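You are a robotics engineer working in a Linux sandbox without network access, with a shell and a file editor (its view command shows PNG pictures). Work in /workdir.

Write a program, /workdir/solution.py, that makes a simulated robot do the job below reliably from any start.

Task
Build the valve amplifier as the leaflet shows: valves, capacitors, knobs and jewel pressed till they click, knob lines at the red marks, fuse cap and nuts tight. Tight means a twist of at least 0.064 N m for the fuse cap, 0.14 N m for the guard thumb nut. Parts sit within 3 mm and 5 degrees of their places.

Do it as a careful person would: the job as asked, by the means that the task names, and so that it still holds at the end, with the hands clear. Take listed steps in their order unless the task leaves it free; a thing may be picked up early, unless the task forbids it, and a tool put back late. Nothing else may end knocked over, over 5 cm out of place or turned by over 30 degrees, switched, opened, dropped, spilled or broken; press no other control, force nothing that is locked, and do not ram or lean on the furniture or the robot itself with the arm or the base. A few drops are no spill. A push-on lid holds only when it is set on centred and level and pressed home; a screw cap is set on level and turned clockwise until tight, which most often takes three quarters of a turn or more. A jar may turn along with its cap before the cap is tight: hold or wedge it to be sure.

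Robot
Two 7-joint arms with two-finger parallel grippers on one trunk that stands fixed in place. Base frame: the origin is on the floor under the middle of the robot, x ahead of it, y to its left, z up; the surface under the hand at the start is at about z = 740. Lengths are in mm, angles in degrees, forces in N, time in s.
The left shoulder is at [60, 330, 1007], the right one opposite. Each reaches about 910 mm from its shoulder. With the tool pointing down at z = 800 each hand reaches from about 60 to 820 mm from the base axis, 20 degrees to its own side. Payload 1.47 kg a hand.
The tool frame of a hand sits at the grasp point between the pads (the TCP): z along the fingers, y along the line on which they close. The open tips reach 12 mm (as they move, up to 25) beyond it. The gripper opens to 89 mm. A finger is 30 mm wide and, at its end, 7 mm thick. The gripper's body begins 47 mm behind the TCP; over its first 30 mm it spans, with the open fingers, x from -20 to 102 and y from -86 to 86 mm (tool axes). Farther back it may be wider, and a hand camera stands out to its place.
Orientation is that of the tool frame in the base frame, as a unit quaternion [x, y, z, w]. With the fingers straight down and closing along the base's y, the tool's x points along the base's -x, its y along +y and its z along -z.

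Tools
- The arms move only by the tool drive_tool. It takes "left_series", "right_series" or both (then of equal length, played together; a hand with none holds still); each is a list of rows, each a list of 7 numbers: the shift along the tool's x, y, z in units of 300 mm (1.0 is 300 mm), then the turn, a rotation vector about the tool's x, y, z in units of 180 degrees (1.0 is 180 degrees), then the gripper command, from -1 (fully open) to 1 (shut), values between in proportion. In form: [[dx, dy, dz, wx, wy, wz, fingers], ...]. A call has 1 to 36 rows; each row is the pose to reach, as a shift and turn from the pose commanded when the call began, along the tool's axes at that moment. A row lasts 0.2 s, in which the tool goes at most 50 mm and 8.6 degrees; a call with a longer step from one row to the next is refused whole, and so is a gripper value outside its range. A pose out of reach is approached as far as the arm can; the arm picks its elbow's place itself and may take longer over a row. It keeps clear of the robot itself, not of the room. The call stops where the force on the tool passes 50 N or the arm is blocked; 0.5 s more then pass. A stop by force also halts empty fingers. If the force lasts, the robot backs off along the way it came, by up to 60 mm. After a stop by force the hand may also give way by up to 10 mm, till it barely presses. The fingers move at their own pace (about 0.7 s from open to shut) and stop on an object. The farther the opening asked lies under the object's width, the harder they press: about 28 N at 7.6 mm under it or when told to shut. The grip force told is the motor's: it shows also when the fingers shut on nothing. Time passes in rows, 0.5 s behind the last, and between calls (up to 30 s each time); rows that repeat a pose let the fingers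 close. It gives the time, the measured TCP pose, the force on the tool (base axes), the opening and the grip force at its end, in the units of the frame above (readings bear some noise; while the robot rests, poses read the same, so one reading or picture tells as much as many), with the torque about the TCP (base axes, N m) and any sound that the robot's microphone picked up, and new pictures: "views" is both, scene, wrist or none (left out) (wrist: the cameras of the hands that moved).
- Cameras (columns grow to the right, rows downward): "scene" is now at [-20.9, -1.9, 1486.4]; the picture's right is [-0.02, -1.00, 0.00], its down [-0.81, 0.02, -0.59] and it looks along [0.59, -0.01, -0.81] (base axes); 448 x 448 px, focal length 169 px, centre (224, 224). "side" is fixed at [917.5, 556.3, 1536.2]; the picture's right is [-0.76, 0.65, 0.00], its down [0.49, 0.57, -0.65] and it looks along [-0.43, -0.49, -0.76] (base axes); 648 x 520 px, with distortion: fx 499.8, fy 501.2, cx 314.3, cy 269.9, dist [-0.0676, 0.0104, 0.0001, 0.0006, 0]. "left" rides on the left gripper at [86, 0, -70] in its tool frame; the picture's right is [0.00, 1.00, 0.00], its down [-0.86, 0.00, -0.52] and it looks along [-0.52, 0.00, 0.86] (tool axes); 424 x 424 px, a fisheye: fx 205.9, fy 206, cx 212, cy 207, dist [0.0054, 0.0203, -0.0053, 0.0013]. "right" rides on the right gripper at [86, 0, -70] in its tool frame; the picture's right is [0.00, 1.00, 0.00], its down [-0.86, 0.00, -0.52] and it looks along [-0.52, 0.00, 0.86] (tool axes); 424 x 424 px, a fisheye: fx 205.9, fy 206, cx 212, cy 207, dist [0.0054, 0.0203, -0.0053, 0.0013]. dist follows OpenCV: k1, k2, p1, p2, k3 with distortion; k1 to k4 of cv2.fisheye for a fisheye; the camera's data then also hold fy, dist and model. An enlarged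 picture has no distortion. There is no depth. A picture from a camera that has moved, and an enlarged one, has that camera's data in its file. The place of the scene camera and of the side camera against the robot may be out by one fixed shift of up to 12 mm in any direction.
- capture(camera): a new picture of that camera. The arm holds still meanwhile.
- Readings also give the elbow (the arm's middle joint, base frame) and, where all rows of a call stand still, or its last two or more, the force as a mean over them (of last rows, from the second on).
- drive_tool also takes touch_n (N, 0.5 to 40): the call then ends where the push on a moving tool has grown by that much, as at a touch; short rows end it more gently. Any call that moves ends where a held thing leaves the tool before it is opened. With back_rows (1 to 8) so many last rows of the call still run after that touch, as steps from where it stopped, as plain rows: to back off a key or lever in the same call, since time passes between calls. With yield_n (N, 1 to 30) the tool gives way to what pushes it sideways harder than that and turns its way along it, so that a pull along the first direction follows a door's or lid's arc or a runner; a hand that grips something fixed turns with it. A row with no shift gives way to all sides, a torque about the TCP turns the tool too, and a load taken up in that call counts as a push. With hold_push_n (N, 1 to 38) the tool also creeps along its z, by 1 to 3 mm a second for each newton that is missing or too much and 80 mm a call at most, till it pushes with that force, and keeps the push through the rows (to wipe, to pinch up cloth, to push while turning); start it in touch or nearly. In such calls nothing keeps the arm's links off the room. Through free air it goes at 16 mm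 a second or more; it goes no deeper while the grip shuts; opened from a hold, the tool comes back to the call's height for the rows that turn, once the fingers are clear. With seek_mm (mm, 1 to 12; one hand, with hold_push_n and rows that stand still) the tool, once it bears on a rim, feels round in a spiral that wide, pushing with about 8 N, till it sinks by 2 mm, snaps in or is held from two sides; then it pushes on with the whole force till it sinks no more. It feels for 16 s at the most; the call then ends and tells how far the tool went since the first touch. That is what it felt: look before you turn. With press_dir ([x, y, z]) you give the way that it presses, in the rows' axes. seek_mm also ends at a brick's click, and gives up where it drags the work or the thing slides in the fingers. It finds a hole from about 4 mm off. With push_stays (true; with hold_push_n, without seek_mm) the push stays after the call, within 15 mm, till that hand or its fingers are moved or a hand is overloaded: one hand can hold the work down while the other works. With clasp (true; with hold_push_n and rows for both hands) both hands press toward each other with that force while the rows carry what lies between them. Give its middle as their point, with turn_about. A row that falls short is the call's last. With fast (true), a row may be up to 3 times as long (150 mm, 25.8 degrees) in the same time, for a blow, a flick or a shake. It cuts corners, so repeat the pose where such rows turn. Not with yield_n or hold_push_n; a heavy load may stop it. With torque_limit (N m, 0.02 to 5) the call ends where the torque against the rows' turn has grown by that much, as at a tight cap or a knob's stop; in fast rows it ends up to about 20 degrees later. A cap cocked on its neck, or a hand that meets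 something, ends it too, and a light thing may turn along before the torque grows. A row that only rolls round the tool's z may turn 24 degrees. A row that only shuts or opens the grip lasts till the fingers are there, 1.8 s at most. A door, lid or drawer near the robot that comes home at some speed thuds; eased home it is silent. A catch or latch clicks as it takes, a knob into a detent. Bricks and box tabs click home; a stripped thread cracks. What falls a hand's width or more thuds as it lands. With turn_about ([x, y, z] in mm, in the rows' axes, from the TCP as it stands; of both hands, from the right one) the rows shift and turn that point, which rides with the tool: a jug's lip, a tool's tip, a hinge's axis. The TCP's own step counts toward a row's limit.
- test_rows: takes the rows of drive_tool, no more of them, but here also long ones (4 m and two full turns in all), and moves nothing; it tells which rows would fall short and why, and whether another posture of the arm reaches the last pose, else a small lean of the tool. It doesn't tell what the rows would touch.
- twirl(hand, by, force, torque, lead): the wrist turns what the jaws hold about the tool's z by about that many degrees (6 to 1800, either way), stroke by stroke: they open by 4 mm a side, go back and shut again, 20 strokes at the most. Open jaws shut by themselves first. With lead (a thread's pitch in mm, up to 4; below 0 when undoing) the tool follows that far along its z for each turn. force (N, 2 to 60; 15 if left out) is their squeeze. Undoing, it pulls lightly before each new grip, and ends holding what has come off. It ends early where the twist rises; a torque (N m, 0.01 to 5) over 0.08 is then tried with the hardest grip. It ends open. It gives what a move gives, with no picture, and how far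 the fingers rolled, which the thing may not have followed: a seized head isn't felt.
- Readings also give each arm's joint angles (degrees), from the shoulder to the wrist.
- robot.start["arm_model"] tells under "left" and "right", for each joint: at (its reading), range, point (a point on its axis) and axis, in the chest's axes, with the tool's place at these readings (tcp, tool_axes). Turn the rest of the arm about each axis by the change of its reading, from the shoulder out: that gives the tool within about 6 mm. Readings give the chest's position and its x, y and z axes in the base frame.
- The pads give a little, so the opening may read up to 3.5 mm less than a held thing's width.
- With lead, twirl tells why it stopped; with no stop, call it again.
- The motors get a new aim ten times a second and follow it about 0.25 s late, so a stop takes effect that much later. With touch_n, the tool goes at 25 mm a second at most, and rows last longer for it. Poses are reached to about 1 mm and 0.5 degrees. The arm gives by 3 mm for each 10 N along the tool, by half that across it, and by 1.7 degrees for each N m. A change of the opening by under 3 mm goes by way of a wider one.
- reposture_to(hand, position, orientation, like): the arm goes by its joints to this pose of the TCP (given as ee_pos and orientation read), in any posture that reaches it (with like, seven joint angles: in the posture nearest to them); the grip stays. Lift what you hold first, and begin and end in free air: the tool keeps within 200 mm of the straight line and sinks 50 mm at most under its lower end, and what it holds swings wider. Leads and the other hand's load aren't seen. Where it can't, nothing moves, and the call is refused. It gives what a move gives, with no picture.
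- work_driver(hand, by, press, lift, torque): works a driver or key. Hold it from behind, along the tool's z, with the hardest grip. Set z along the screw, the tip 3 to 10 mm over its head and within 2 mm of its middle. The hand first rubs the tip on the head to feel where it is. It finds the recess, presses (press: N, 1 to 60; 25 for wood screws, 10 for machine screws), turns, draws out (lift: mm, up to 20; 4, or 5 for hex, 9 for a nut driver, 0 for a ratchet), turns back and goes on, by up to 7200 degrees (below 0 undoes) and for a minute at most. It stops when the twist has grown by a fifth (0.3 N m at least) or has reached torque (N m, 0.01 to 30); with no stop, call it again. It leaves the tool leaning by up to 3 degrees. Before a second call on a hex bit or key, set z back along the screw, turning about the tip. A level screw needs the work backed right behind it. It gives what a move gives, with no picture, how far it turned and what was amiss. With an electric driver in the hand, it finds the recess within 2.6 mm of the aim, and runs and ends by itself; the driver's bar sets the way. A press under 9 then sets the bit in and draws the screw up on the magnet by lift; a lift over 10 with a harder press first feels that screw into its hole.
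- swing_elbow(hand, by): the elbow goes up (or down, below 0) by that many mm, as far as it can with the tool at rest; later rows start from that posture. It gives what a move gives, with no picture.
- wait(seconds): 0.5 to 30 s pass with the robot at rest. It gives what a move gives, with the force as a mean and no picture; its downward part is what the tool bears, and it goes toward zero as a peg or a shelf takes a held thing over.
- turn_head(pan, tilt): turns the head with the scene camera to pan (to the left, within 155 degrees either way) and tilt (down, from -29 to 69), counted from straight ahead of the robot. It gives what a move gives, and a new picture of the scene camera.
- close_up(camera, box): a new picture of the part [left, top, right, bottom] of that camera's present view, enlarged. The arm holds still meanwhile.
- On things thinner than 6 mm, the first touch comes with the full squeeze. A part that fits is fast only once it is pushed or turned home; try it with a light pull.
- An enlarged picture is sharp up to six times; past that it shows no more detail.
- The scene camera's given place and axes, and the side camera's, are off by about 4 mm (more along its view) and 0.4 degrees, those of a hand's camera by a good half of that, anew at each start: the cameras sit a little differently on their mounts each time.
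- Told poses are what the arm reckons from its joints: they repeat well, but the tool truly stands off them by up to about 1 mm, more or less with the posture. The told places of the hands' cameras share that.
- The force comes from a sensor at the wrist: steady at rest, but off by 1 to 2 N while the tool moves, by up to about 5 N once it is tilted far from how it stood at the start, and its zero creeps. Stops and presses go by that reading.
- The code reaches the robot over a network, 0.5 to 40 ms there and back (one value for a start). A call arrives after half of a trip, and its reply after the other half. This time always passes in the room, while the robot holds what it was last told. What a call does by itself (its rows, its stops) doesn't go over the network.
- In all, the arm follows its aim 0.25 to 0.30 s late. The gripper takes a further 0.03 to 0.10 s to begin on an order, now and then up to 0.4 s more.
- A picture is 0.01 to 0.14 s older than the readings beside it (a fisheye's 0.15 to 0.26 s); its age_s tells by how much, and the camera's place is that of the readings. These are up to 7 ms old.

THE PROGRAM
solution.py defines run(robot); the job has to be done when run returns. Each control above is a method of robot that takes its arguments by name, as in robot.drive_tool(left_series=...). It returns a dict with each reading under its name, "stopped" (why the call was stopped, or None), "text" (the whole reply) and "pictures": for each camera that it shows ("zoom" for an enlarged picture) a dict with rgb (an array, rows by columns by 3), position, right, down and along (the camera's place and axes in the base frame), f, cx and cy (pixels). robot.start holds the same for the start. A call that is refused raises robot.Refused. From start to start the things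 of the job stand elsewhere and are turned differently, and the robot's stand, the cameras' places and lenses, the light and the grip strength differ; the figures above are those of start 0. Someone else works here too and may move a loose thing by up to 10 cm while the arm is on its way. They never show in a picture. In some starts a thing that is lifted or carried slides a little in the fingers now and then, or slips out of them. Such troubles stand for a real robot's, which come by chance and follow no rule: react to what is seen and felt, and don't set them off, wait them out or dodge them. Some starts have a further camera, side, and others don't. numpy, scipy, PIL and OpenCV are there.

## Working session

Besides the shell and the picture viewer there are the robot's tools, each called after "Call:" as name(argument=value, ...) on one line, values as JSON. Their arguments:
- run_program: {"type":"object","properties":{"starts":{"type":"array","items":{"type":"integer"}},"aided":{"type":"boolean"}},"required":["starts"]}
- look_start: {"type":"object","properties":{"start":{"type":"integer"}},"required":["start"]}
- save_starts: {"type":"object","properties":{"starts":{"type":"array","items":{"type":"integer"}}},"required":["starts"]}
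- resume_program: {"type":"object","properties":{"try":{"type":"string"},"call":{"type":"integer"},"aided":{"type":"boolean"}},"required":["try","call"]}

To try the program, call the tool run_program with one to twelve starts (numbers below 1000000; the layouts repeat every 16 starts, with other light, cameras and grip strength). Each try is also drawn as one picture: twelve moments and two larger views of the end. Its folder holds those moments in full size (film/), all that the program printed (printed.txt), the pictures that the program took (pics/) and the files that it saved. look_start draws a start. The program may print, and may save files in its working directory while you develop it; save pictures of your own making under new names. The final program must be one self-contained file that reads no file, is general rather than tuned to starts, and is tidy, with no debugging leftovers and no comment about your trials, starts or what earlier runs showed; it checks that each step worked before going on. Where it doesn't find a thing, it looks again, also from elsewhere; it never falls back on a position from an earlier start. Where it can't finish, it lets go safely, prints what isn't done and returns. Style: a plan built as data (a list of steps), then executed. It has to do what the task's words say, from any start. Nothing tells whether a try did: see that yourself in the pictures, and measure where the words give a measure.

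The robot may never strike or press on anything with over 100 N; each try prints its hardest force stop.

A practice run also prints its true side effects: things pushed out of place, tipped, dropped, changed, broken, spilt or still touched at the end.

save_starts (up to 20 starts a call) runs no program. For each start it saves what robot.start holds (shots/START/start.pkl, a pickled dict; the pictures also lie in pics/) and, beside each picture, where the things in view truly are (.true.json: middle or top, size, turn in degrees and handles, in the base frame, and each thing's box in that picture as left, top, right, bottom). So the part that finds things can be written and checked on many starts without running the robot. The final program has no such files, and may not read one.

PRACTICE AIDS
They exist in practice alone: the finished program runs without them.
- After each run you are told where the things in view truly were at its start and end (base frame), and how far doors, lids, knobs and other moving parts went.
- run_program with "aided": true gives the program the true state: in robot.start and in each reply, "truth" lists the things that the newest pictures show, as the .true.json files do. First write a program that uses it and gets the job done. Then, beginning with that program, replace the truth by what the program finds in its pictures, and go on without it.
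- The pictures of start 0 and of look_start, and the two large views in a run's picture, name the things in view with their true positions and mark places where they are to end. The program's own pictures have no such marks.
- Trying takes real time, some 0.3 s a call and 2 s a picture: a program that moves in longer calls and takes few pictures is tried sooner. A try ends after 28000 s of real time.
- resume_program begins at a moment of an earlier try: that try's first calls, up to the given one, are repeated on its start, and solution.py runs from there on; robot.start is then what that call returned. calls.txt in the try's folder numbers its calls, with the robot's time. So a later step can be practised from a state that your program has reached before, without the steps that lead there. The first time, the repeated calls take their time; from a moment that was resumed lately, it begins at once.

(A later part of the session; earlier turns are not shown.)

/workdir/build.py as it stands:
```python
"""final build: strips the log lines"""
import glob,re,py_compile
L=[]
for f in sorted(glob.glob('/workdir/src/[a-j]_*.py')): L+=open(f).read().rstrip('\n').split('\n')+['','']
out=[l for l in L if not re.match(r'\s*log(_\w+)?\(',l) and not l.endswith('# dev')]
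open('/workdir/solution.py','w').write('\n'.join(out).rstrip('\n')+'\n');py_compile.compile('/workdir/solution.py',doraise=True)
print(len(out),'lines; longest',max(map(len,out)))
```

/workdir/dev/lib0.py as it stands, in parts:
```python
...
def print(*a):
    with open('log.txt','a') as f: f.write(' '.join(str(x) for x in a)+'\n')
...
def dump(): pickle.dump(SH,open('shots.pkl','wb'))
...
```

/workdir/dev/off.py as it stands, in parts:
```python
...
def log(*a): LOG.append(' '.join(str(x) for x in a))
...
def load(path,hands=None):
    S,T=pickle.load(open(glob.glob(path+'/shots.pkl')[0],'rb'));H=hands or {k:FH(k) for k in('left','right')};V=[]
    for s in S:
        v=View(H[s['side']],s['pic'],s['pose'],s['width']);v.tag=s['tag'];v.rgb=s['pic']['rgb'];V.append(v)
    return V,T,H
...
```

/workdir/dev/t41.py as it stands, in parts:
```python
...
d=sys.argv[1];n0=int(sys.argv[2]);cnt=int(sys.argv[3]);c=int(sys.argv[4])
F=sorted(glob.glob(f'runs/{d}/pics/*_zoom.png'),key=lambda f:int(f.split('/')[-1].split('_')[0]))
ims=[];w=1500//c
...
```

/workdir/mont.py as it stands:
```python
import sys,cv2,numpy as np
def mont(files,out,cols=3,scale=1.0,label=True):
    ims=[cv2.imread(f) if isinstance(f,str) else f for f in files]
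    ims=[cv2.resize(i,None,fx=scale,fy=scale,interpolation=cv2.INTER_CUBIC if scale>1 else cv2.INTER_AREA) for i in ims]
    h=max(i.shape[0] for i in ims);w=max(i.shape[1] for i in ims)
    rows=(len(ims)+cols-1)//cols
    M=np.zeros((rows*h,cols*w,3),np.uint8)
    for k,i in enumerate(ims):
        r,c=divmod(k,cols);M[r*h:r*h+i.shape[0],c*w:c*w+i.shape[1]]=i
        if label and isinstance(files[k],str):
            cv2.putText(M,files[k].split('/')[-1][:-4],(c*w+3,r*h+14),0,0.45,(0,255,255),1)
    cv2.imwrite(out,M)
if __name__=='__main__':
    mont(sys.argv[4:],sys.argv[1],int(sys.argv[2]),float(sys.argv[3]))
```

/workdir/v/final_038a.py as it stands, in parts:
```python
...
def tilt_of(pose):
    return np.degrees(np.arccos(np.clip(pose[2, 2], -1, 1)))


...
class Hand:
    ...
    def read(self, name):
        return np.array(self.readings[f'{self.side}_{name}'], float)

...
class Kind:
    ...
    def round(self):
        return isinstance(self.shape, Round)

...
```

```bash
cd /workdir; d=$(ls -d runs/*_start86 | tail -1); grep -v picture $d/log.txt | grep -n -E "transfer|TROUBLE|found|STEP|REFUSED|confirm|attitudes|drag|twist" | cut -c1-220; python3 build.py
```

```text
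59:found thumb nut 0.51 [460.88 109.39 747.93] lying 112
61:STEP ['thumb nut'] 1787.9
68:attitudes 0.43+0.05@112 0.59+0.08@0 0.79+0.22@180 0.34+0.04@90 0.41+0.05@90 0.40+0.06@90 0.33+0.07@90 0.32+0.05@90 0.33+0.01@90
69:confirm thumb nut [-0.01  0.    0.03] support 0.78 [459.07 111.45 754.06]
74:transfer thumb nut left False 37.4 lean 60 120 [419.36 205.5  749.9 ]
76:confirm last thumb nut [-0.04  0.22 -0.02] -0.0 support 0.46
89:STEP ['thumb nut'] 1868.6
99:attitudes 0.62+0.14@90 0.36+0.15@0 0.26+0.15@180 0.33+0.04@90 0.62+0.16@90 0.61+0.14@90 0.31+0.06@90 0.26+0.09@90 0.30+0.09@90
100:confirm thumb nut [-0.07  0.05  0.02] support 0.62 [420.25 205.25 749.94]
103:transfer thumb nut right False 23.0 lean 60 30 [ 495. -534.  740.]
105:confirm last thumb nut [-0.35 -0.09  0.  ] -0.7 support 0.17
111:REFUSED [ 484.42 -518.76  969.75] Refused: it found no way there; nothing moved
121:STEP ['thumb nut'] 1930.1
129:attitudes 0.86+0.01@0 0.87+0.01@0 0.38-0.19@180 0.34+0.07@115 0.28+0.06@90 0.35+0.09@116 0.49+0.05@121 0.50-0.03@121 0.26+0.03@62
130:confirm thumb nut [ 0.   -0.    0.01] support 0.87 [ 496.39 -534.71  740.01]
133:transfer thumb nut right True 4.6 lean 0 0 [ 444.57 -202.36  878.  ]
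135:confirm last thumb nut [-0.09  0.12  0.03] -0.0 support 0.65
175:twist 0.095 170 28.0 None
181:twist 0.095 170 27.9 None
187:twist 0.095 170 28.4 None
193:twist 0.095 170 27.8 None
199:twist 0.095 170 27.9 None
205:twist 0.095 170 27.5 None
211:twist 0.095 170 27.9 None
217:twist 0.095 170 27.5 None
223:twist 0.095 170 28.2 None
229:twist 0.095 170 27.8 None
235:twist 0.095 170 28.1 None
241:twist 0.095 170 27.8 None
247:twist 0.095 40 27.9 stopped in row 8 (right hand): the torque grew by the amount asked; the commanded pose is now the measured one
253:twist 0.16 12 28.2 stopped in row 5 (right hand): the torque grew by the amount asked; the commanded pose is now the measured one
259:twist 0.205 19 28.3 stopped in row 8 (right hand): the torque grew by the amount asked; the commanded pose is now the measured one
1808 lines; longest 120
```

```bash
cd /workdir && export OMP_NUM_THREADS=1; (timeout 200 python3 dev/t6.py $(seq 16 23) > v/t6a.txt 2>&1 &) ; timeout 200 python3 dev/t6.py $(seq 24 31) > v/t6b.txt 2>&1; sleep 5; cat v/t6a.txt v/t6b.txt | grep -c -E "^ +c:"; grep -E "FAIL|MISSING|Error" v/t6[ab].txt; python3 build.py; cp solution.py v/final_040.py; cp -r src v/src_040; grep -c "log(" solution.py
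```

```text
16
1808 lines; longest 120
1
```

Call:
run_program(starts=[78,79,80,81,82,83,90,91])

```text
start 78: the program ran to its end; ended at 1787 s after 1110 calls; force stops 0; side effects: none; picture: runs/040_start78/film.png
truly, at the start (base frame, mm): amplifier chassis middle [540.0, -124.0, 815.0], turned -8.0 degrees; guard plate middle [765.0, 163.0, 757.0], turned -95.0 degrees; transformer cover middle [684.0, 246.0, 771.0], turned -95.0 degrees; fuse middle [600.0, 93.0, 762.0], turned -95.0 degrees; spacer sleeve middle [683.0, 146.0, 788.0], turned -95.0 degrees; spacer sleeve middle [678.0, 86.0, 788.0], turned -95.0 degrees; fuse cap middle [647.0, 185.0, 757.0], turned -107.0 degrees; guard thumb nut middle [497.0, 274.0, 747.0], turned 29.0 degrees; guard thumb nut middle [592.0, 212.0, 753.0], turned -104.0 degrees; large valve middle [814.0, -383.0, 776.0], turned -85.0 degrees; small valve middle [647.0, -305.0, 773.0], turned -179.0 degrees; capacitor middle [667.0, -442.0, 773.0], turned 136.0 degrees; pointer knob middle [572.0, -313.0, 755.0], turned -110.0 degrees; large valve middle [879.0, -422.0, 776.0], turned 61.0 degrees; small valve middle [685.0, -385.0, 773.0], turned -87.0 degrees; capacitor middle [825.0, -458.0, 767.0], turned 107.0 degrees
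truly, at the end (base frame, mm): amplifier chassis middle [477.0, -86.0, 815.0], turned 0.0 degrees; guard plate middle [477.0, -99.0, 876.0], turned 0.0 degrees; transformer cover middle [478.0, -27.0, 814.0], turned 180.0 degrees; fuse middle [576.0, -157.0, 805.0], turned -82.0 degrees; spacer sleeve middle [588.0, -99.0, 831.0], turned -96.0 degrees; spacer sleeve middle [365.0, -98.0, 831.0], turned -171.0 degrees; fuse cap middle [576.0, -157.0, 814.0], turned 125.0 degrees; guard thumb nut middle [365.0, -97.0, 885.0], turned -18.0 degrees; guard thumb nut middle [589.0, -99.0, 885.0], turned 178.0 degrees; large valve middle [455.0, -100.0, 825.0], turned 1.0 degrees; small valve middle [413.0, -99.0, 816.0], turned 2.0 degrees; capacitor middle [399.0, -26.0, 818.0], turned 91.0 degrees; pointer knob middle [441.0, -156.0, 800.0], turned 1.0 degrees; large valve middle [499.0, -100.0, 825.0], turned 0.0 degrees; small valve middle [541.0, -100.0, 816.0], turned -2.0 degrees; capacitor middle [555.0, -27.0, 818.0], turned 77.0 degrees
The amplifier is built.

start 79: the program ran to its end; ended at 1576 s after 915 calls; force stops 0; side effects: none; picture: runs/040_start79/film.png
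truly, at the start (base frame, mm): amplifier chassis middle [434.0, -2.0, 815.0], turned -168.0 degrees; guard plate middle [650.0, 285.0, 757.0], turned -90.0 degrees; transformer cover middle [305.0, 352.0, 765.0], turned -113.0 degrees; fuse middle [492.0, 200.0, 762.0], turned -90.0 degrees; spacer sleeve middle [570.0, 260.0, 788.0], turned -90.0 degrees; spacer sleeve middle [570.0, 200.0, 788.0], turned -90.0 degrees; fuse cap middle [381.0, 271.0, 751.0], turned 152.0 degrees; guard thumb nut middle [566.0, 338.0, 753.0], turned 128.0 degrees; guard thumb nut middle [488.0, 320.0, 753.0], turned -90.0 degrees; large valve middle [630.0, -252.0, 782.0], turned -68.0 degrees; small valve middle [531.0, -254.0, 773.0], turned -103.0 degrees; capacitor middle [593.0, -399.0, 773.0], turned -105.0 degrees; pointer knob middle [474.0, -259.0, 755.0], turned 31.0 degrees; large valve middle [758.0, -377.0, 776.0], turned -86.0 degrees; small valve middle [531.0, -345.0, 773.0], turned -101.0 degrees; capacitor middle [763.0, -429.0, 767.0], turned 154.0 degrees
truly, at the end (base frame, mm): amplifier chassis middle [434.0, -2.0, 815.0], turned -168.0 degrees; guard plate middle [431.0, 10.0, 876.0], turned 12.0 degrees; transformer cover middle [447.0, -60.0, 814.0], turned -167.0 degrees; fuse middle [321.0, 45.0, 805.0], turned 117.0 degrees; spacer sleeve middle [322.0, -14.0, 831.0], turned -168.0 degrees; spacer sleeve middle [540.0, 34.0, 831.0], turned -137.0 degrees; fuse cap middle [321.0, 45.0, 814.0], turned 99.0 degrees; guard thumb nut middle [322.0, -14.0, 885.0], turned 46.0 degrees; guard thumb nut middle [541.0, 34.0, 885.0], turned -110.0 degrees; large valve middle [452.0, 17.0, 825.0], turned -168.0 degrees; small valve middle [368.0, -2.0,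 816.0], turned -167.0 degrees; capacitor middle [523.0, -44.0, 818.0], turned -48.0 degrees; pointer knob middle [453.0, 74.0, 800.0], turned -167.0 degrees; large valve middle [409.0, 8.0, 825.0], turned -167.0 degrees; small valve middle [493.0, 26.0, 817.0], turned -166.0 degrees; capacitor middle [370.0, -77.0, 818.0], turned 92.0 degrees
The amplifier is built.

start 80: the program ran to its end; ended at 1566 s after 913 calls; force stops 0; side effects: none; picture: runs/040_start80/film.png
truly, at the start (base frame, mm): amplifier chassis middle [479.0, -28.0, 815.0], turned 29.0 degrees; guard plate middle [700.0, 285.0, 757.0], turned -90.0 degrees; transformer cover middle [612.0, 360.0, 771.0], turned -90.0 degrees; fuse middle [542.0, 200.0, 762.0], turned -90.0 degrees; spacer sleeve middle [620.0, 260.0, 788.0], turned -90.0 degrees; spacer sleeve middle [620.0, 200.0, 788.0], turned -90.0 degrees; fuse cap middle [420.0, 209.0, 751.0], turned 145.0 degrees; guard thumb nut middle [530.0, 361.0, 753.0], turned -24.0 degrees; guard thumb nut middle [452.0, 350.0, 747.0], turned -78.0 degrees; large valve middle [661.0, -260.0, 782.0], turned -62.0 degrees; small valve middle [589.0, -262.0, 773.0], turned -107.0 degrees; capacitor middle [593.0, -380.0, 773.0], turned 74.0 degrees; pointer knob middle [519.0, -266.0, 755.0], turned -57.0 degrees; large valve middle [811.0, -313.0, 776.0], turned -162.0 degrees; small valve middle [594.0, -336.0, 773.0], turned -32.0 degrees; capacitor middle [750.0, -347.0, 767.0], turned 61.0 degrees
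truly, at the end (base frame, mm): amplifier chassis middle [479.0, -28.0, 815.0], turned 29.0 degrees; guard plate middle [484.0, -38.0, 876.0], turned 29.0 degrees; transformer cover middle [450.0, 25.0, 814.0], turned 29.0 degrees; fuse middle [600.0, -40.0, 805.0], turned -166.0 degrees; spacer sleeve middle [583.0, 16.0, 831.0], turned -83.0 degrees; spacer sleeve middle [387.0, -93.0, 831.0], turned 145.0 degrees; fuse cap middle [600.0, -40.0, 814.0], turned 81.0 degrees; guard thumb nut middle [582.0, 17.0, 885.0], turned -122.0 degrees; guard thumb nut middle [387.0, -93.0, 885.0], turned -119.0 degrees; large valve middle [466.0, -51.0, 825.0], turned 30.0 degrees; small valve middle [430.0, -71.0, 816.0], turned 29.0 degrees; capacitor middle [381.0, -13.0, 818.0], turned -167.0 degrees; pointer knob middle [544.0, -72.0, 800.0], turned 29.0 degrees; large valve middle [504.0, -29.0, 825.0], turned 30.0 degrees; small valve middle [541.0, -8.0, 817.0], turned 28.0 degrees; capacitor middle [518.0, 63.0, 818.0], turned 25.0 degrees
The amplifier is built.

start 81: the program ran to its end; ended at 1832 s after 1094 calls; force stops 0; side effects: none; picture: runs/040_start81/film.png
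truly, at the start (base frame, mm): amplifier chassis middle [545.0, 20.0, 815.0], turned -90.0 degrees; guard plate middle [650.0, 335.0, 757.0], turned -90.0 degrees; transformer cover middle [778.0, 318.0, 765.0], turned -94.0 degrees; fuse middle [492.0, 250.0, 762.0], turned -90.0 degrees; spacer sleeve middle [570.0, 310.0, 788.0], turned -90.0 degrees; spacer sleeve middle [570.0, 250.0, 788.0], turned -90.0 degrees; fuse cap middle [533.0, 351.0, 757.0], turned 106.0 degrees; guard thumb nut middle [364.0, 404.0, 747.0], turned -171.0 degrees; guard thumb nut middle [413.0, 363.0, 747.0], turned 151.0 degrees; large valve middle [767.0, -287.0, 776.0], turned 132.0 degrees; small valve middle [565.0, -147.0, 752.0], turned 30.0 degrees; capacitor middle [609.0, -376.0, 773.0], turned 149.0 degrees; pointer knob middle [499.0, -221.0, 755.0], turned -61.0 degrees; large valve middle [641.0, -294.0, 782.0], turned -131.0 degrees; small valve middle [588.0, -326.0, 773.0], turned -117.0 degrees; capacitor middle [665.0, -354.0, 773.0], turned -64.0 degrees
truly, at the end (base frame, mm): amplifier chassis middle [528.0, 34.0, 815.0], turned -88.0 degrees; guard plate middle [516.0, 34.0, 876.0], turned -88.0 degrees; transformer cover middle [588.0, 35.0, 814.0], turned -88.0 degrees; fuse middle [462.0, -69.0, 805.0], turned -178.0 degrees; spacer sleeve middle [512.0, 145.0, 831.0], turned -154.0 degrees; spacer sleeve middle [521.0, -79.0, 831.0], turned -148.0 degrees; fuse cap middle [462.0, -69.0, 814.0], turned 0.0 degrees; guard thumb nut middle [512.0, 145.0, 885.0], turned 175.0 degrees; guard thumb nut middle [520.0, -79.0, 885.0], turned 105.0 degrees; large valve middle [515.0, 11.0, 825.0], turned -87.0 degrees; small valve middle [512.0, 97.0, 816.0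], turned -86.0 degrees; capacitor middle [585.0, 114.0, 818.0], turned 1.0 degrees; pointer knob middle [459.0, -4.0, 800.0], turned -89.0 degrees; large valve middle [513.0, 55.0, 825.0], turned -87.0 degrees; small valve middle [516.0, -31.0, 817.0], turned -89.0 degrees; capacitor middle [591.0, -42.0, 818.0], turned 58.0 degrees
starting over: the small valve slipped out of the fingers
The amplifier is built.

start 82: the program ran to its end; ended at 1684 s after 981 calls; force stops 0; side effects: none; picture: runs/040_start82/film.png
truly, at the start (base frame, mm): amplifier chassis middle [629.0, -79.0, 815.0], turned 31.0 degrees; guard plate middle [750.0, 235.0, 757.0], turned -90.0 degrees; transformer cover middle [439.0, 205.0, 765.0], turned -52.0 degrees; fuse middle [592.0, 150.0, 762.0], turned -90.0 degrees; spacer sleeve middle [670.0, 210.0, 788.0], turned -90.0 degrees; spacer sleeve middle [670.0, 150.0, 788.0], turned -90.0 degrees; fuse cap middle [588.0, 259.0, 757.0], turned -69.0 degrees; guard thumb nut middle [692.0, 404.0, 747.0], turned -141.0 degrees; guard thumb nut middle [497.0, 306.0, 747.0], turned 171.0 degrees; large valve middle [758.0, -323.0, 782.0], turned 95.0 degrees; small valve middle [679.0, -291.0, 773.0], turned 110.0 degrees; capacitor middle [641.0, -478.0, 773.0], turned -62.0 degrees; pointer knob middle [587.0, -316.0, 755.0], turned -55.0 degrees; large valve middle [708.0, -355.0, 782.0], turned -107.0 degrees; small valve middle [624.0, -371.0, 773.0], turned 170.0 degrees; capacitor middle [744.0, -446.0, 774.0], turned -85.0 degrees
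truly, at the end (base frame, mm): amplifier chassis middle [506.0, -84.0, 815.0], turned 49.0 degrees; guard plate middle [515.0, -93.0, 876.0], turned -132.0 degrees; transformer cover middle [461.0, -45.0, 814.0], turned -131.0 degrees; fuse middle [625.0, -55.0, 805.0], turned -161.0 degrees; spacer sleeve middle [589.0, -8.0, 831.0], turned -86.0 degrees; spacer sleeve middle [442.0, -176.0, 831.0], turned -176.0 degrees; fuse cap middle [625.0, -55.0, 814.0], turned -160.0 degrees; guard thumb nut middle [589.0, -8.0, 885.0], turned 72.0 degrees; guard thumb nut middle [441.0, -176.0, 885.0], turned 100.0 degrees; large valve middle [531.0, -77.0, 825.0], turned 48.0 degrees; small valve middle [559.0, -45.0, 816.0], turned 49.0 degrees; capacitor middle [410.0, -103.0, 818.0], turned 47.0 degrees; pointer knob middle [582.0, -104.0, 800.0], turned 48.0 degrees; large valve middle [502.0, -110.0, 825.0], turned 48.0 degrees; small valve middle [475.0, -142.0, 817.0], turned 47.0 degrees; capacitor middle [512.0, 14.0, 818.0], turned -111.0 degrees
The amplifier is built.

start 83: the program ran to its end; ended at 1728 s after 1038 calls; force stops 0; side effects: none; picture: runs/040_start83/film.png
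truly, at the start (base frame, mm): amplifier chassis middle [589.0, -117.0, 815.0], turned 10.0 degrees; guard plate middle [716.0, 208.0, 757.0], turned -86.0 degrees; transformer cover middle [630.0, 255.0, 771.0], turned 15.0 degrees; fuse middle [565.0, 111.0, 762.0], turned -86.0 degrees; spacer sleeve middle [639.0, 177.0, 788.0], turned -86.0 degrees; spacer sleeve middle [643.0, 117.0, 788.0], turned -86.0 degrees; fuse cap middle [390.0, 76.0, 751.0], turned -145.0 degrees; guard thumb nut middle [399.0, 345.0, 747.0], turned -90.0 degrees; guard thumb nut middle [428.0, 301.0, 747.0], turned 47.0 degrees; large valve middle [732.0, -273.0, 776.0], turned 72.0 degrees; small valve middle [647.0, -281.0, 767.0], turned 67.0 degrees; capacitor middle [598.0, -497.0, 773.0], turned -11.0 degrees; pointer knob middle [522.0, -345.0, 755.0], turned -24.0 degrees; large valve middle [671.0, -451.0, 782.0], turned 127.0 degrees; small valve middle [583.0, -437.0, 773.0], turned -91.0 degrees; capacitor middle [779.0, -460.0, 767.0], turned 162.0 degrees
truly, at the end (base frame, mm): amplifier chassis middle [480.0, -101.0, 815.0], turned 21.0 degrees; guard plate middle [484.0, -113.0, 876.0], turned 21.0 degrees; transformer cover middle [460.0, -45.0, 814.0], turned 21.0 degrees; fuse middle [599.0, -131.0, 805.0], turned -65.0 degrees; spacer sleeve middle [379.0, -153.0, 831.0], turned 144.0 degrees; spacer sleeve middle [590.0, -72.0, 831.0], turned -33.0 degrees; fuse cap middle [599.0, -131.0, 814.0], turned 128.0 degrees; guard thumb nut middle [380.0, -152.0, 885.0], turned -100.0 degrees; guard thumb nut middle [589.0, -73.0, 885.0], turned -39.0 degrees; large valve middle [506.0, -106.0, 825.0], turned 21.0 degrees; small valve middle [545.0, -91.0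, 817.0], turned 22.0 degrees; capacitor middle [386.0, -73.0, 818.0], turned -34.0 degrees; pointer knob middle [472.0, -179.0, 800.0], turned 21.0 degrees; large valve middle [464.0, -122.0, 825.0], turned 21.0 degrees; small valve middle [425.0, -136.0, 816.0], turned 20.0 degrees; capacitor middle [532.0, -17.0, 818.0], turned -177.0 degrees
starting over: the fuse is not where it was seen
The amplifier is built.

start 90: the program ran to its end; ended at 2027 s after 1262 calls; force stops 0; side effects: none; picture: runs/040_start90/film.png
truly, at the start (base frame, mm): amplifier chassis middle [609.0, -11.0, 815.0], turned 163.0 degrees; guard plate middle [754.0, 316.0, 757.0], turned -87.0 degrees; transformer cover middle [668.0, 401.0, 771.0], turned -94.0 degrees; spacer sleeve middle [675.0, 288.0, 788.0], turned -87.0 degrees; spacer sleeve middle [678.0, 228.0, 788.0], turned -87.0 degrees; fuse cap middle [572.0, 258.0, 757.0], turned -132.0 degrees; guard thumb nut middle [426.0, 356.0, 747.0], turned -30.0 degrees; guard thumb nut middle [465.0, 307.0, 747.0], turned 47.0 degrees; large valve middle [786.0, -178.0, 776.0], turned 97.0 degrees; small valve middle [651.0, -180.0, 767.0], turned 28.0 degrees; capacitor middle [633.0, -369.0, 773.0], turned 19.0 degrees; pointer knob middle [596.0, -264.0, 755.0], turned -70.0 degrees; large valve middle [879.0, -313.0, 776.0], turned 100.0 degrees; small valve middle [641.0, -309.0, 773.0], turned 137.0 degrees; capacitor middle [695.0, -444.0, 773.0], turned -145.0 degrees; pointer knob middle [585.0, -310.0, 755.0], turned 172.0 degrees
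truly, at the end (base frame, mm): amplifier chassis middle [544.0, 8.0, 815.0], turned 154.0 degrees; guard plate middle [549.0, 19.0, 876.0], turned -26.0 degrees; transformer cover middle [518.0, -46.0, 814.0], turned -27.0 degrees; spacer sleeve middle [649.0, -31.0, 831.0], turned 177.0 degrees; spacer sleeve middle [449.0, 68.0, 831.0], turned -87.0 degrees; fuse cap middle [485.0, 115.0, 814.0], turned -123.0 degrees; guard thumb nut middle [650.0, -31.0, 885.0], turned -43.0 degrees; guard thumb nut middle [449.0, 68.0, 885.0], turned -162.0 degrees; large valve middle [570.0, 11.0, 825.0], turned 154.0 degrees; small valve middle [493.0, 49.0, 817.0], turned 155.0 degrees; capacitor middle [587.0, -80.0, 818.0], turned -53.0 degrees; pointer knob middle [544.0, 86.0, 800.0], turned 147.0 degrees; large valve middle [530.0, 29.0, 825.0], turned 156.0 degrees; small valve middle [608.0, -8.0, 816.0], turned 153.0 degrees; capacitor middle [447.0, -11.0, 818.0], turned -172.0 degrees; pointer knob middle [606.0, 55.0, 800.0], turned 153.0 degrees
starting over: the fuse cap slipped out of the fingers
starting over: the thumb nut slipped out of the fingers
The amplifier is built.

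start 91: the program ran to its end; ended at 2013 s after 1291 calls; force stops 0; side effects: none; picture: runs/040_start91/film.png
truly, at the start (base frame, mm): amplifier chassis middle [668.0, 100.0, 815.0], turned 174.0 degrees; guard plate middle [848.0, 380.0, 757.0], turned -88.0 degrees; transformer cover middle [743.0, 459.0, 771.0], turned -115.0 degrees; fuse middle [694.0, 289.0, 762.0], turned -88.0 degrees; spacer sleeve middle [769.0, 352.0, 788.0], turned -88.0 degrees; spacer sleeve middle [771.0, 292.0, 788.0], turned -88.0 degrees; fuse cap middle [721.0, 317.0, 757.0], turned -85.0 degrees; guard thumb nut middle [559.0, 538.0, 747.0], turned -39.0 degrees; guard thumb nut middle [574.0, 484.0, 747.0], turned 41.0 degrees; large valve middle [829.0, -147.0, 782.0], turned -68.0 degrees; small valve middle [734.0, -118.0, 773.0], turned -122.0 degrees; capacitor middle [751.0, -265.0, 773.0], turned -48.0 degrees; pointer knob middle [663.0, -123.0, 755.0], turned -98.0 degrees; large valve middle [914.0, -163.0, 776.0], turned -180.0 degrees; small valve middle [753.0, -216.0, 773.0], turned -38.0 degrees; capacitor middle [838.0, -262.0, 773.0], turned -30.0 degrees
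truly, at the end (base frame, mm): amplifier chassis middle [562.0, 38.0, 815.0], turned 161.0 degrees; guard plate middle [566.0, 50.0, 876.0], turned -19.0 degrees; transformer cover middle [542.0, -19.0, 814.0], turned 161.0 degrees; fuse middle [491.0, 137.0, 805.0], turned -107.0 degrees; spacer sleeve middle [671.0, 12.0, 831.0], turned -107.0 degrees; spacer sleeve middle [460.0, 86.0, 831.0], turned -104.0 degrees; fuse cap middle [491.0, 137.0, 814.0], turned -152.0 degrees; guard thumb nut middle [671.0, 12.0, 885.0], turned -31.0 degrees; guard thumb nut middle [460.0, 86.0, 885.0], turned -87.0 degrees; large valve middle [587.0, 43.0, 825.0], turned 162.0 degrees; small valve middle [627.0, 29.0, 817.0], turned 163.0 degrees; capacitor middle [615.0, -45.0, 818.0], turned -111.0 degrees; pointer knob middle [552.0, 116.0, 800.0], turned 164.0 degrees; large valve middle [545.0, 58.0, 825.0], turned 160.0 degrees; small valve middle [506.0, 72.0, 816.0], turned 162.0 degrees; capacitor middle [468.0, 7.0, 818.0], turned -18.0 degrees
starting over: the knob slipped out of the fingers
The amplifier is built.
```

```bash
cd /workdir; ls runs/040_start90/pics | grep png | wc -l; ls runs/040_start90/pics | grep png | tr '\n' ' ' | sed 's/_zoom.png//g'; cat dev/t41.py dev/pics.py
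```

```text
250
000_left.png 000_right.png 000_scene.png 000_side.png 006 007 010 011 015 016 019 020 024 025 028 029 032 033 037 038 041 042 048 049 053 054 057 058 062 063 066 067 071 072 075 076 080 081 084 085 089 090 093 094 098 099 102 103 1055 1058 1068 1069 1070 1071 1074 1075 1076 1077 1080 1081 1082 1083 1086 1087 1090 1091 1094 1095 1099 1100 1103 1104 1107 1108 110 1113 1114 1115 1116 1119 111 1120 1121 1122 1125 1126 1127 1128 1131 1132 1135 1136 1139 1140 1143 1144 1147 1148 114 1151 1152 1155 1158 115 1161 1166 1184 1187 1190 1196 119 120 1212 1215 1218 1222 1230 1233 123 124 139 142 146 149 158 162 184 187 196 200 226 229 238 242 263 267 271 280 283 308 311 315 324 327 349 352 355 359 377 380 384 393 396 456 459 464 472 475 499 502 511 514 532 535 545 546 547 548 551 552 553 554 557 558 559 560 563 564 567 568 571 572 576 577 580 581 584 585 590 591 592 593 596 597 598 599 602 603 604 605 608 609 612 613 616 617 620 621 624 625 628 629 633 636 639 643 651 654 727 730 739 742 761 764 768 777 780 798 801 804 812 816 834 837 845 848 873 876 884 887 911 914 922 925 928 944 947 950 958 961 # montage of non-survey pictures of a final run from a picture number on
import cv2,glob,numpy as np,sys,json
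d=sys.argv[1];n0=int(sys.argv[2]);cnt=int(sys.argv[3]);c=int(sys.argv[4])
F=sorted(glob.glob(f'runs/{d}/pics/*_zoom.png'),key=lambda f:int(f.split('/')[-1].split('_')[0]))
ims=[];w=1500//c
for f in F:
    n=int(f.split('/')[-1].split('_')[0]);z=json.load(open(f[:-3]+'json'))['position']
    if n<n0 or abs(z[2]-1140)<5: continue
    m=cv2.resize(cv2.imread(f),(w,w));cv2.putText(m,f'{n} {z[0]:.0f},{z[1]:.0f},{z[2]:.0f}',(3,12),0,.38,(0,255,255),1);ims.append(m)
ims=ims[:cnt];ims+=[0*ims[0]]*(-len(ims)%c)
cv2.imwrite('v/a.png',np.vstack([np.hstack(ims[i:i+c]) for i in range(0,len(ims),c)]))
exec(open('/workdir/dev/off.py').read())
import json
from PIL import Image
HH=FH('left')
def pic(d,n,width=0):
    j=json.load(open(f'{d}/pics/{int(n):03d}_zoom.json'));j['rgb']=np.array(Image.open(f'{d}/pics/{int(n):03d}_zoom.png').convert('RGB'))
    cam=np.eye(4);cam[:3,:3]=np.array([j['right'],j['down'],j['along']]).T;cam[:3,3]=j['position']
    v=View(HH,j,cam@inverse(CAMERA_MOUNT),width);v.rgb=j['rgb'];return v
def nums(d): return sorted(int(f.split('/')[-1].split('_')[0]) for f in glob.glob(d+'/pics/*_zoom.png'))
```

View /workdir/runs/040_start90/film.png

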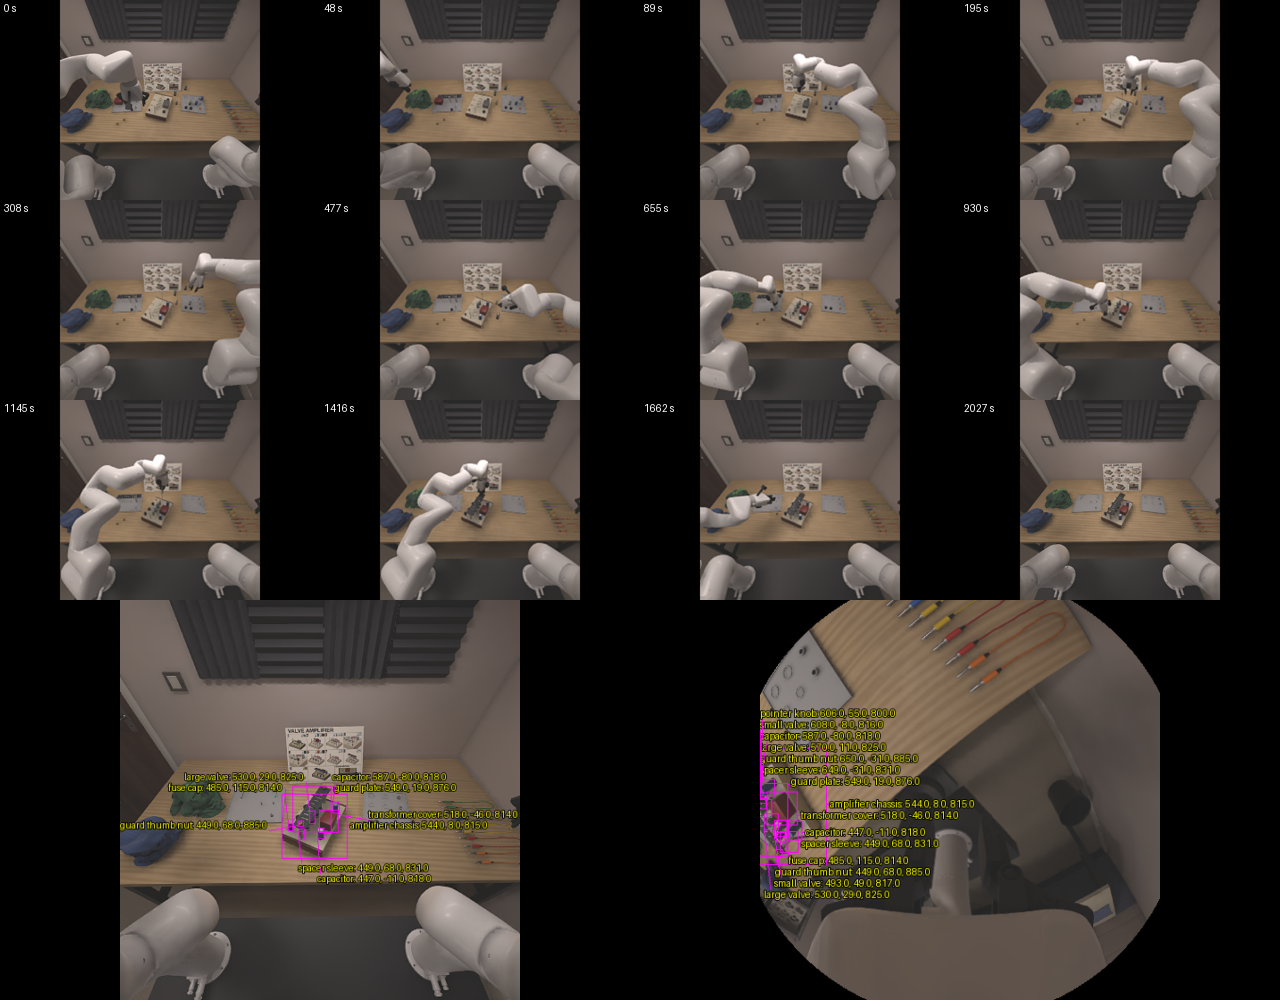

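```bash
cd /workdir && python3 dev/t41.py 040_start90 761 20 5; sed -n '755,850p' runs/040_start90/calls.txt | awk '{printf "%s:%s:%s ", $1,$2,substr($4,1,5)}'
```

```text
755:1077.7:drive 756:1079.0:drive 757:1081.0:drive 758:1085.3:repos 759:1086.3:drive 760:1086.3:close 761:1087.3:drive 762:1095.0:drive 763:1095.0:close 764:1098.0:drive 765:1099.1:drive 766:1100.0:drive 767:1101.0:drive 768:1101.9:drive 769:1102.9:drive 770:1103.8:drive 771:1104.7:drive 772:1105.7:drive 773:1107.4:drive 774:1109.3:drive 775:1110.3:drive 776:1112.6:drive 777:1115.1:repos 778:1116.0:drive 779:1118.2:repos 780:1119.1:drive 781:1119.1:close 782:1120.5:drive 783:1122.0:drive 784:1122.0:close 785:1122.8:drive 786:1125.5:drive 787:1126.7:drive 788:1128.0:drive 789:1130.1:drive 790:1132.1:repos 791:1133.0:drive 792:1133.0:close 793:1134.0:drive 794:1137.5:drive 795:1137.5:close 796:1140.5:drive 797:1141.6:drive 798:1142.8:drive 799:1143.7:drive 800:1144.6:drive 801:1145.6:drive 802:1146.5:drive 803:1147.5:drive 804:1152.2:drive 805:1157.1:drive 806:1161.9:drive 807:1162.8:drive 808:1163.8:drive 809:1164.7:drive 810:1165.7:drive 811:1166.6:drive 812:1167.5:drive 813:1168.5:drive 814:1170.0:drive 815:1171.2:drive 816:1173.1:drive 817:1175.2:repos 818:1176.9:drive 819:1176.9:close 820:1178.3:drive 821:1179.8:drive 822:1179.8:close 823:1180.6:drive 824:1183.3:drive 825:1184.5:drive 826:1185.8:drive 827:1187.9:drive 828:1190.3:repos 829:1191.3:drive 830:1191.3:close 831:1192.2:drive 832:1195.8:drive 833:1195.8:close 834:1198.8:drive 835:1199.9:drive 836:1200.8:drive 837:1201.8:drive 838:1202.7:drive 839:1203.7:drive 840:1204.6:drive 841:1209.3:drive 842:1214.1:drive 843:1218.8:drive 844:1219.9:drive 845:1220.8:drive 846:1221.8:drive 847:1222.7:drive 848:1224.5:drive 849:1225.4:drive 850:1226.3:drive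 
```

View /workdir/v/a.png

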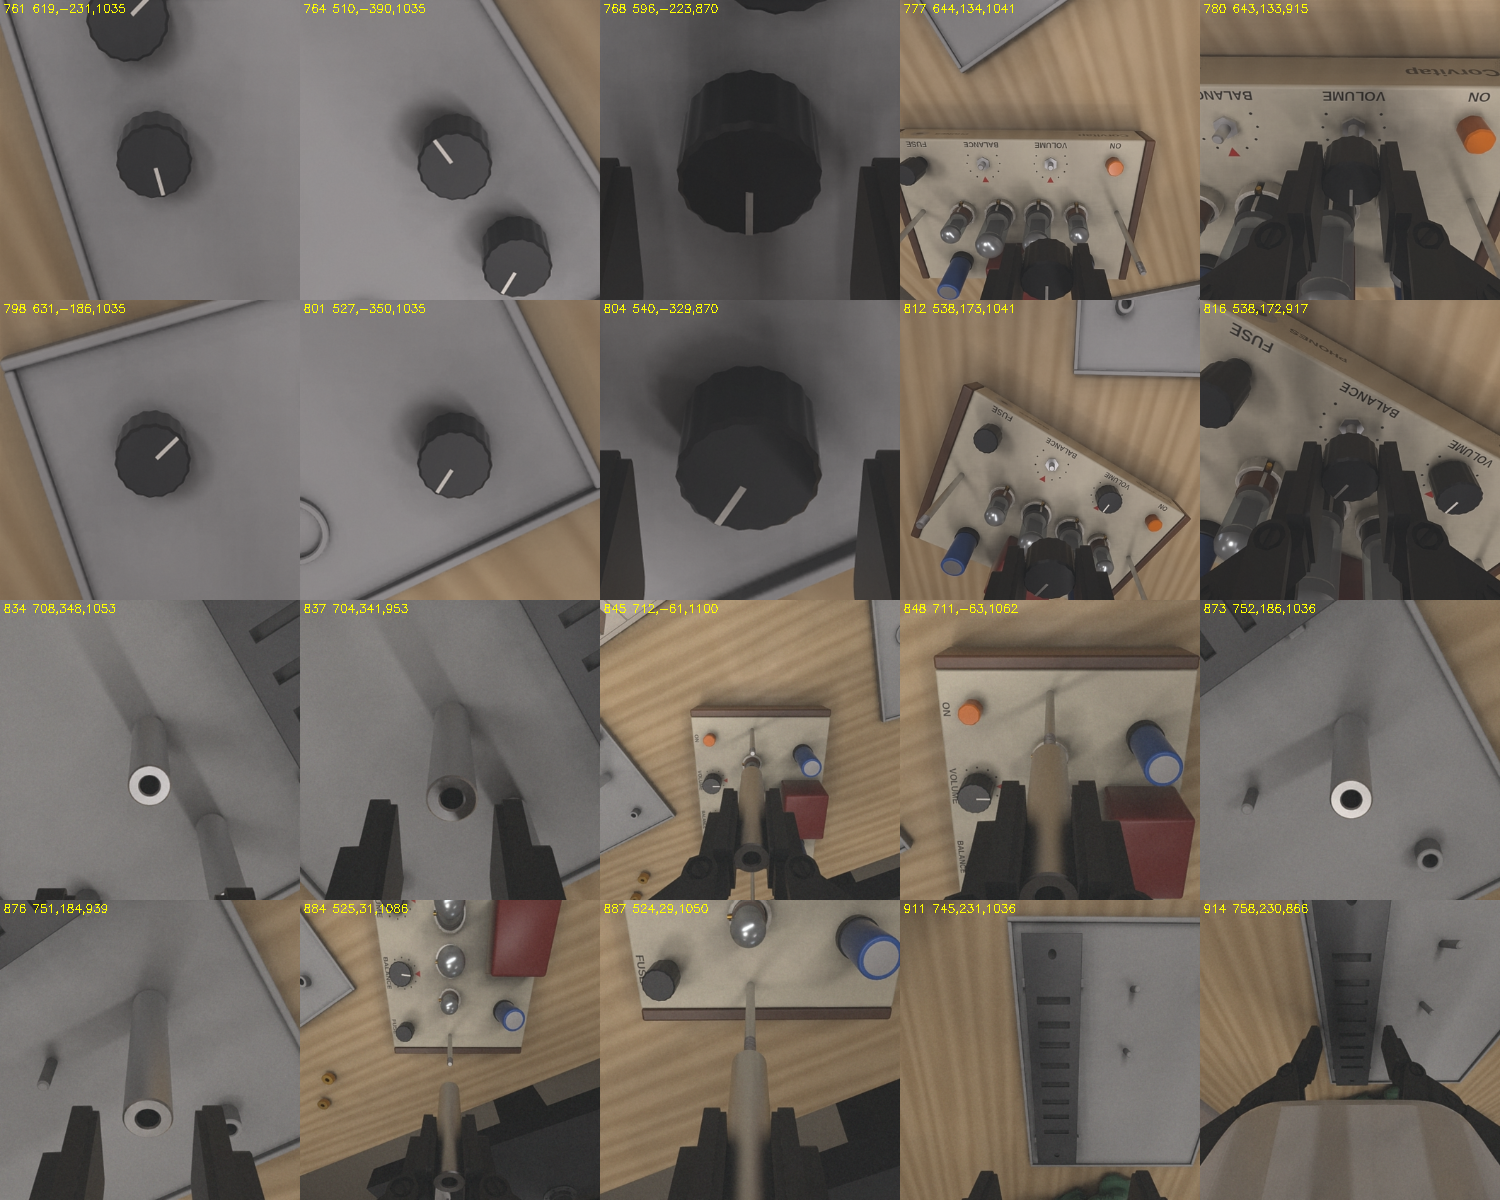

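```bash
cd /workdir && cat src/c_view.py; sed -n '/^def support/,/^def [a-z_]*(.*/p;/^def fit/,$p' src/d_shapes.py | head -90; grep -h "INHAND" runs/0[0-3]*/log.txt | grep "yaw -\?[0-9]" | wc -l; ls runs | tr '\n' ' '
```

```text
# ---------------------------------------------------------------- pictures

BRIGHT, DARK = (0.33, 0.34, 0.33), (-0.5, -0.35, -0.15)
BLUE, YELLOW, RED = (-0.7, 0.0, 0.7), (0.6, 0.4, -1.0), (1.0, -0.7, -0.3)


def sample(image, pixels):
    if not pixels.size:
        return np.zeros(pixels.shape[:-1] + image.shape[2:])
    flat = pixels.reshape(-1, pixels.shape[-2], 2).astype(np.float32)
    found = cv2.remap(image, flat, None, cv2.INTER_LINEAR, borderMode=cv2.BORDER_REPLICATE)
    return found.reshape(pixels.shape[:-1] + image.shape[2:])


class View:
    """An enlarged picture of a hand's camera. Colours are logarithms, so that shade only adds a constant."""

    def __init__(self, hand, picture, tool, width):
        axes = np.array([picture['right'], picture['down'], picture['along']]).T
        self.hand, self.tool = hand, tool.copy()
        self.tool[:3, :3] = Rotation.from_matrix(axes @ CAMERA_MOUNT[:3, :3].T).as_matrix()
        self.f, self.centre = picture['f'], np.array([picture['cx'], picture['cy']]) - 0.5
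        self.colours = cv2.GaussianBlur(np.log(picture['rgb'].astype(np.float32) + 10), (0, 0), 0.8)
        self.clear = np.pad(np.ones(np.subtract(self.colours.shape[:2], 4), np.float32), 2)
        for box in gripper_boxes(width)[:6]:
            self.hide(apply(self.tool, corners(box)))

    @property
    def camera(self):
        return self.tool @ self.hand.camera

    def copy(self):
        """The same picture, in which things can be hidden without hiding them in this one."""
        twin = copy.copy(self)
        twin.clear = self.clear.copy()
        return twin

    def project(self, points):
        camera = self.camera
        rays = (points - camera[:3, 3]) @ camera[:3, :3]
        return self.centre + self.f * rays[..., :2] / np.maximum(rays[..., 2:], 1.0)

    def hide(self, points):
        """Leaves out the part of the picture that a convex thing covers."""
        pixels = np.clip(self.project(points), -5000, 5000).astype(np.int32)
        cv2.fillConvexPoly(self.clear, cv2.convexHull(pixels), 0.0)

    def shows(self, pixels):
        return sample(self.clear, pixels) > 0.99

    def toned(self, tone):
        return cv2.transform(self.colours, np.float32([tone]))


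def showing(views, points):
    """The views in which some of these points are in sight."""
    return [view for view in views if view.shows(view.project(points)).any()]


def slopes(image, blur, shade=0.0):
    """The direction in which the image falls off, of nearly unit length at clear edges, less this share of shade."""
    smooth = cv2.GaussianBlur(image, (0, 0), blur) - shade * cv2.GaussianBlur(image, (0, 0), 2 * blur)
    fall = -np.dstack([cv2.Sobel(smooth, -1, 1, 0), cv2.Sobel(smooth, -1, 0, 1)]) / 8
    return fall / np.sqrt((fall ** 2).sum(2, keepdims=True) + (0.03 / blur) ** 2)


def fit(shape, pose, views, spread, windows, frame=np.eye(4), hands=()):
    """Moves a pose till the shape's edges lie on those in the pictures.

    spread tells how far it may shift and turn along the frame's axes. The cameras of these hands are corrected too.
    """
    pivot = apply(pose, UP * shape.size[2] / 2)
    jitter = 6 + 6 * len(hands)
    spread = np.array([*spread, *(3, 3, 3, 0.3, 0.3, 0.3) * len(hands), *(0.3,) * 3 * len(views)]) + 1e-4
    axes = block_diag(frame[:3, :3], frame[:3, :3], np.eye(len(spread) - 6))
    stiffness = axes / spread ** 2 @ axes.T
    state, first, mounts = np.zeros(len(spread)), pose, [hand.camera for hand in hands]
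    for window in windows:
        rows, offsets, weights = [np.zeros((0, len(state)))], [[]], [[]]
        for n, view in enumerate(views):
            own = slice(jitter + 3 * n, jitter + 3 * n + 3)
            points, across, offset, clear, pixel = match_edges(shape, shift(*state[own]) @ pose, view, window)
            row = np.zeros((len(points), len(state)))
            row[:, :3] = row[:, own] = across
            row[:, 3:6] = np.radians(np.cross(points - pivot - state[:3], across))
            if view.hand in hands:
                camera, k = view.camera, 6 + 6 * hands.index(view.hand)
                row[:, k:k + 3] = -across @ camera[:3, :3]
                row[:, k + 3:k + 6] = -np.radians(np.cross(points - camera[:3, 3], across)) @ camera[:3, :3]
            rows.append(row)
            offsets.append(offset)
            weights.append(clear / np.maximum(window / 2, pixel) ** 2)
        rows, offsets, weights = map(np.concatenate, (rows, offsets, weights))
        change = np.zeros(len(state))
        for _ in range(5):
            trust = weights / (1 + 6 * weights * (offsets - rows @ change) ** 2)
            change = np.linalg.solve(rows.T @ (rows * trust[:, None]) + stiffness,
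                                     rows.T @ (trust * offsets) - stiffness @ state)
        state += change
        pose = shift(*(pivot + state[:3])) @ turn(*state[3:6]) @ shift(*-pivot) @ first
        for k, (hand, mount) in enumerate(zip(hands, mounts), 1):
            hand.camera = mount @ shift(*state[6 * k:6 * k + 3]) @ turn(*state[6 * k + 3:6 * k + 6])
    return pose


def support(shape, pose, views):
def support(shape, pose, views):
    """The share of a shape's edges that the pictures bear out."""
    """The share of a shape's edges that the pictures bear out."""
    found = [match_edges(shape, pose, view, 2.0)[2:] for view in views]
    found = [match_edges(shape, pose, view, 2.0)[2:] for view in views]
    offset, clear, pixel = (np.concatenate(column) for column in zip(*found))
    offset, clear, pixel = (np.concatenate(column) for column in zip(*found))
    return float((clear * np.exp(-(offset / (0.6 + 0.5 * pixel)) ** 2)).sum() / (len(clear) + 10))
    return float((clear * np.exp(-(offset / (0.6 + 0.5 * pixel)) ** 2)).sum() / (len(clear) + 10))




160
002_start0 003_start0 004_start0 005_start0 006_start0 007_start0 008_start3 009_start17 009_start20 010_start27 011_start16 011_start17 011_start18 011_start19 011_start20 011_start21 011_start22 011_start23 012_start24 012_start25 012_start26 012_start27 012_start28 012_start29 012_start30 012_start31 013_start16 013_start28 014_start0 015_start0 016_start27 017_start27 018_start17 018_start20 018_start27 018_start28 019_start0 020_start32 020_start33 020_start34 020_start35 020_start36 020_start37 021_start38 021_start39 021_start40 021_start41 021_start42 021_start43 021_start44 021_start45 022_start42 023_start42 024_start42 025_start42 026_start46 026_start47 026_start48 026_start49 026_start50 026_start51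 027_start42 028_start52 028_start53 028_start54 028_start55 028_start56 028_start57 028_start58 028_start62 029_start42 030_start40 031_start43 032_start41 033_start40 034_start32 034_start35 034_start38 034_start41 034_start44 034_start45 035_start59 035_start60 035_start61 035_start63 035_start64 035_start65 035_start66 035_start67 036_start68 036_start69 036_start70 036_start71 036_start72 036_start73 036_start74 036_start75 036_start76 036_start77 037_start84 037_start85 037_start86 037_start87 037_start88 037_start89 037_start92 037_start93 038_start86 039_start86 040_start78 040_start79 040_start80 040_start81 040_start82 040_start83 040_start90 040_start91 
```

```bash
cd /workdir && cat > dev/t46.py <<'E'
exec(open('/workdir/dev/off.py').read())
import re
R=[]
for f in sorted(glob.glob('runs/0*/log.txt')):
    L=open(f).read().splitlines();d=f[:-8];knob=False;n=None;inh=None
    for l in L:
        if l.startswith('transfer'): knob=l.startswith('transfer knob') and ' True ' in l;inh=None
        if l.endswith(' picture'): n=int(l.split()[0][1:])
        if knob and 'INHAND' in l and 'yaw' in l:
            try: s=pickle.load(open(f'{d}/shots/{n:04d}.pkl','rb'));g=s['load'][1]
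            except Exception: continue
            inh=(round(float(np.degrees(np.arctan2(g[1,0],g[0,0]))),1),round(180-tilt_of(g)),float(l.split()[-1]),d,n)
        if knob and inh and l.startswith('after') and 'yaw' in l: R.append((*inh,float(l.split()[-1])));inh=None
for r in sorted(R): print(r)
pickle.dump(R,open('v/knobs.pkl','wb'))
E
python3 dev/t46.py
```

```text
(-179.8, 0, 0.2, 'runs/020_start35', 573, 1.0)
(-165.2, 1, -0.1, 'runs/034_start35', 1064, -0.0)
(-165.0, 0, -1.0, 'runs/021_start44', 753, -1.0)
(-165.0, 0, -0.1, 'runs/020_start37', 855, -0.0)
(-165.0, 0, -0.1, 'runs/034_start44', 2430, -0.0)
(-165.0, 0, -0.0, 'runs/020_start34', 957, 0.0)
(-164.8, 0, -1.0, 'runs/020_start35', 609, -1.0)
(-164.8, 0, 1.3, 'runs/021_start39', 795, 1.0)
(-164.7, 0, 0.1, 'runs/020_start32', 689, -0.0)
(-150.2, 0, -0.8, 'runs/025_start42', 636, -2.0)
(-149.8, 0, 5.6, 'runs/034_start32', 659, 6.0)
(-149.7, 0, -0.7, 'runs/021_start42', 632, -1.0)
(-44.8, 0, -1.4, 'runs/021_start38', 616, -1.0)
(-15.2, 0, -0.5, 'runs/034_start38', 956, -1.0)
(-15.0, 0, -0.3, 'runs/034_start41', 705, -0.0)
(-14.8, 0, -1.6, 'runs/021_start45', 698, -1.0)
(-14.8, 0, -1.1, 'runs/021_start38', 654, -0.0)
(-14.8, 0, -0.3, 'runs/034_start45', 3136, -1.0)
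(-14.7, 0, -0.5, 'runs/021_start41', 673, -0.0)
(-14.6, 0, 0.3, 'runs/020_start33', 633, 0.0)
(14.9, 0, 0.8, 'runs/034_start35', 1023, 1.0)
(60.0, 0, 2.1, 'runs/021_start43', 653, 2.0)
(164.7, 0, 0.2, 'runs/021_start40', 545, 0.0)
(179.8, 0, -1.0, 'runs/034_start38', 917, -1.0)
```

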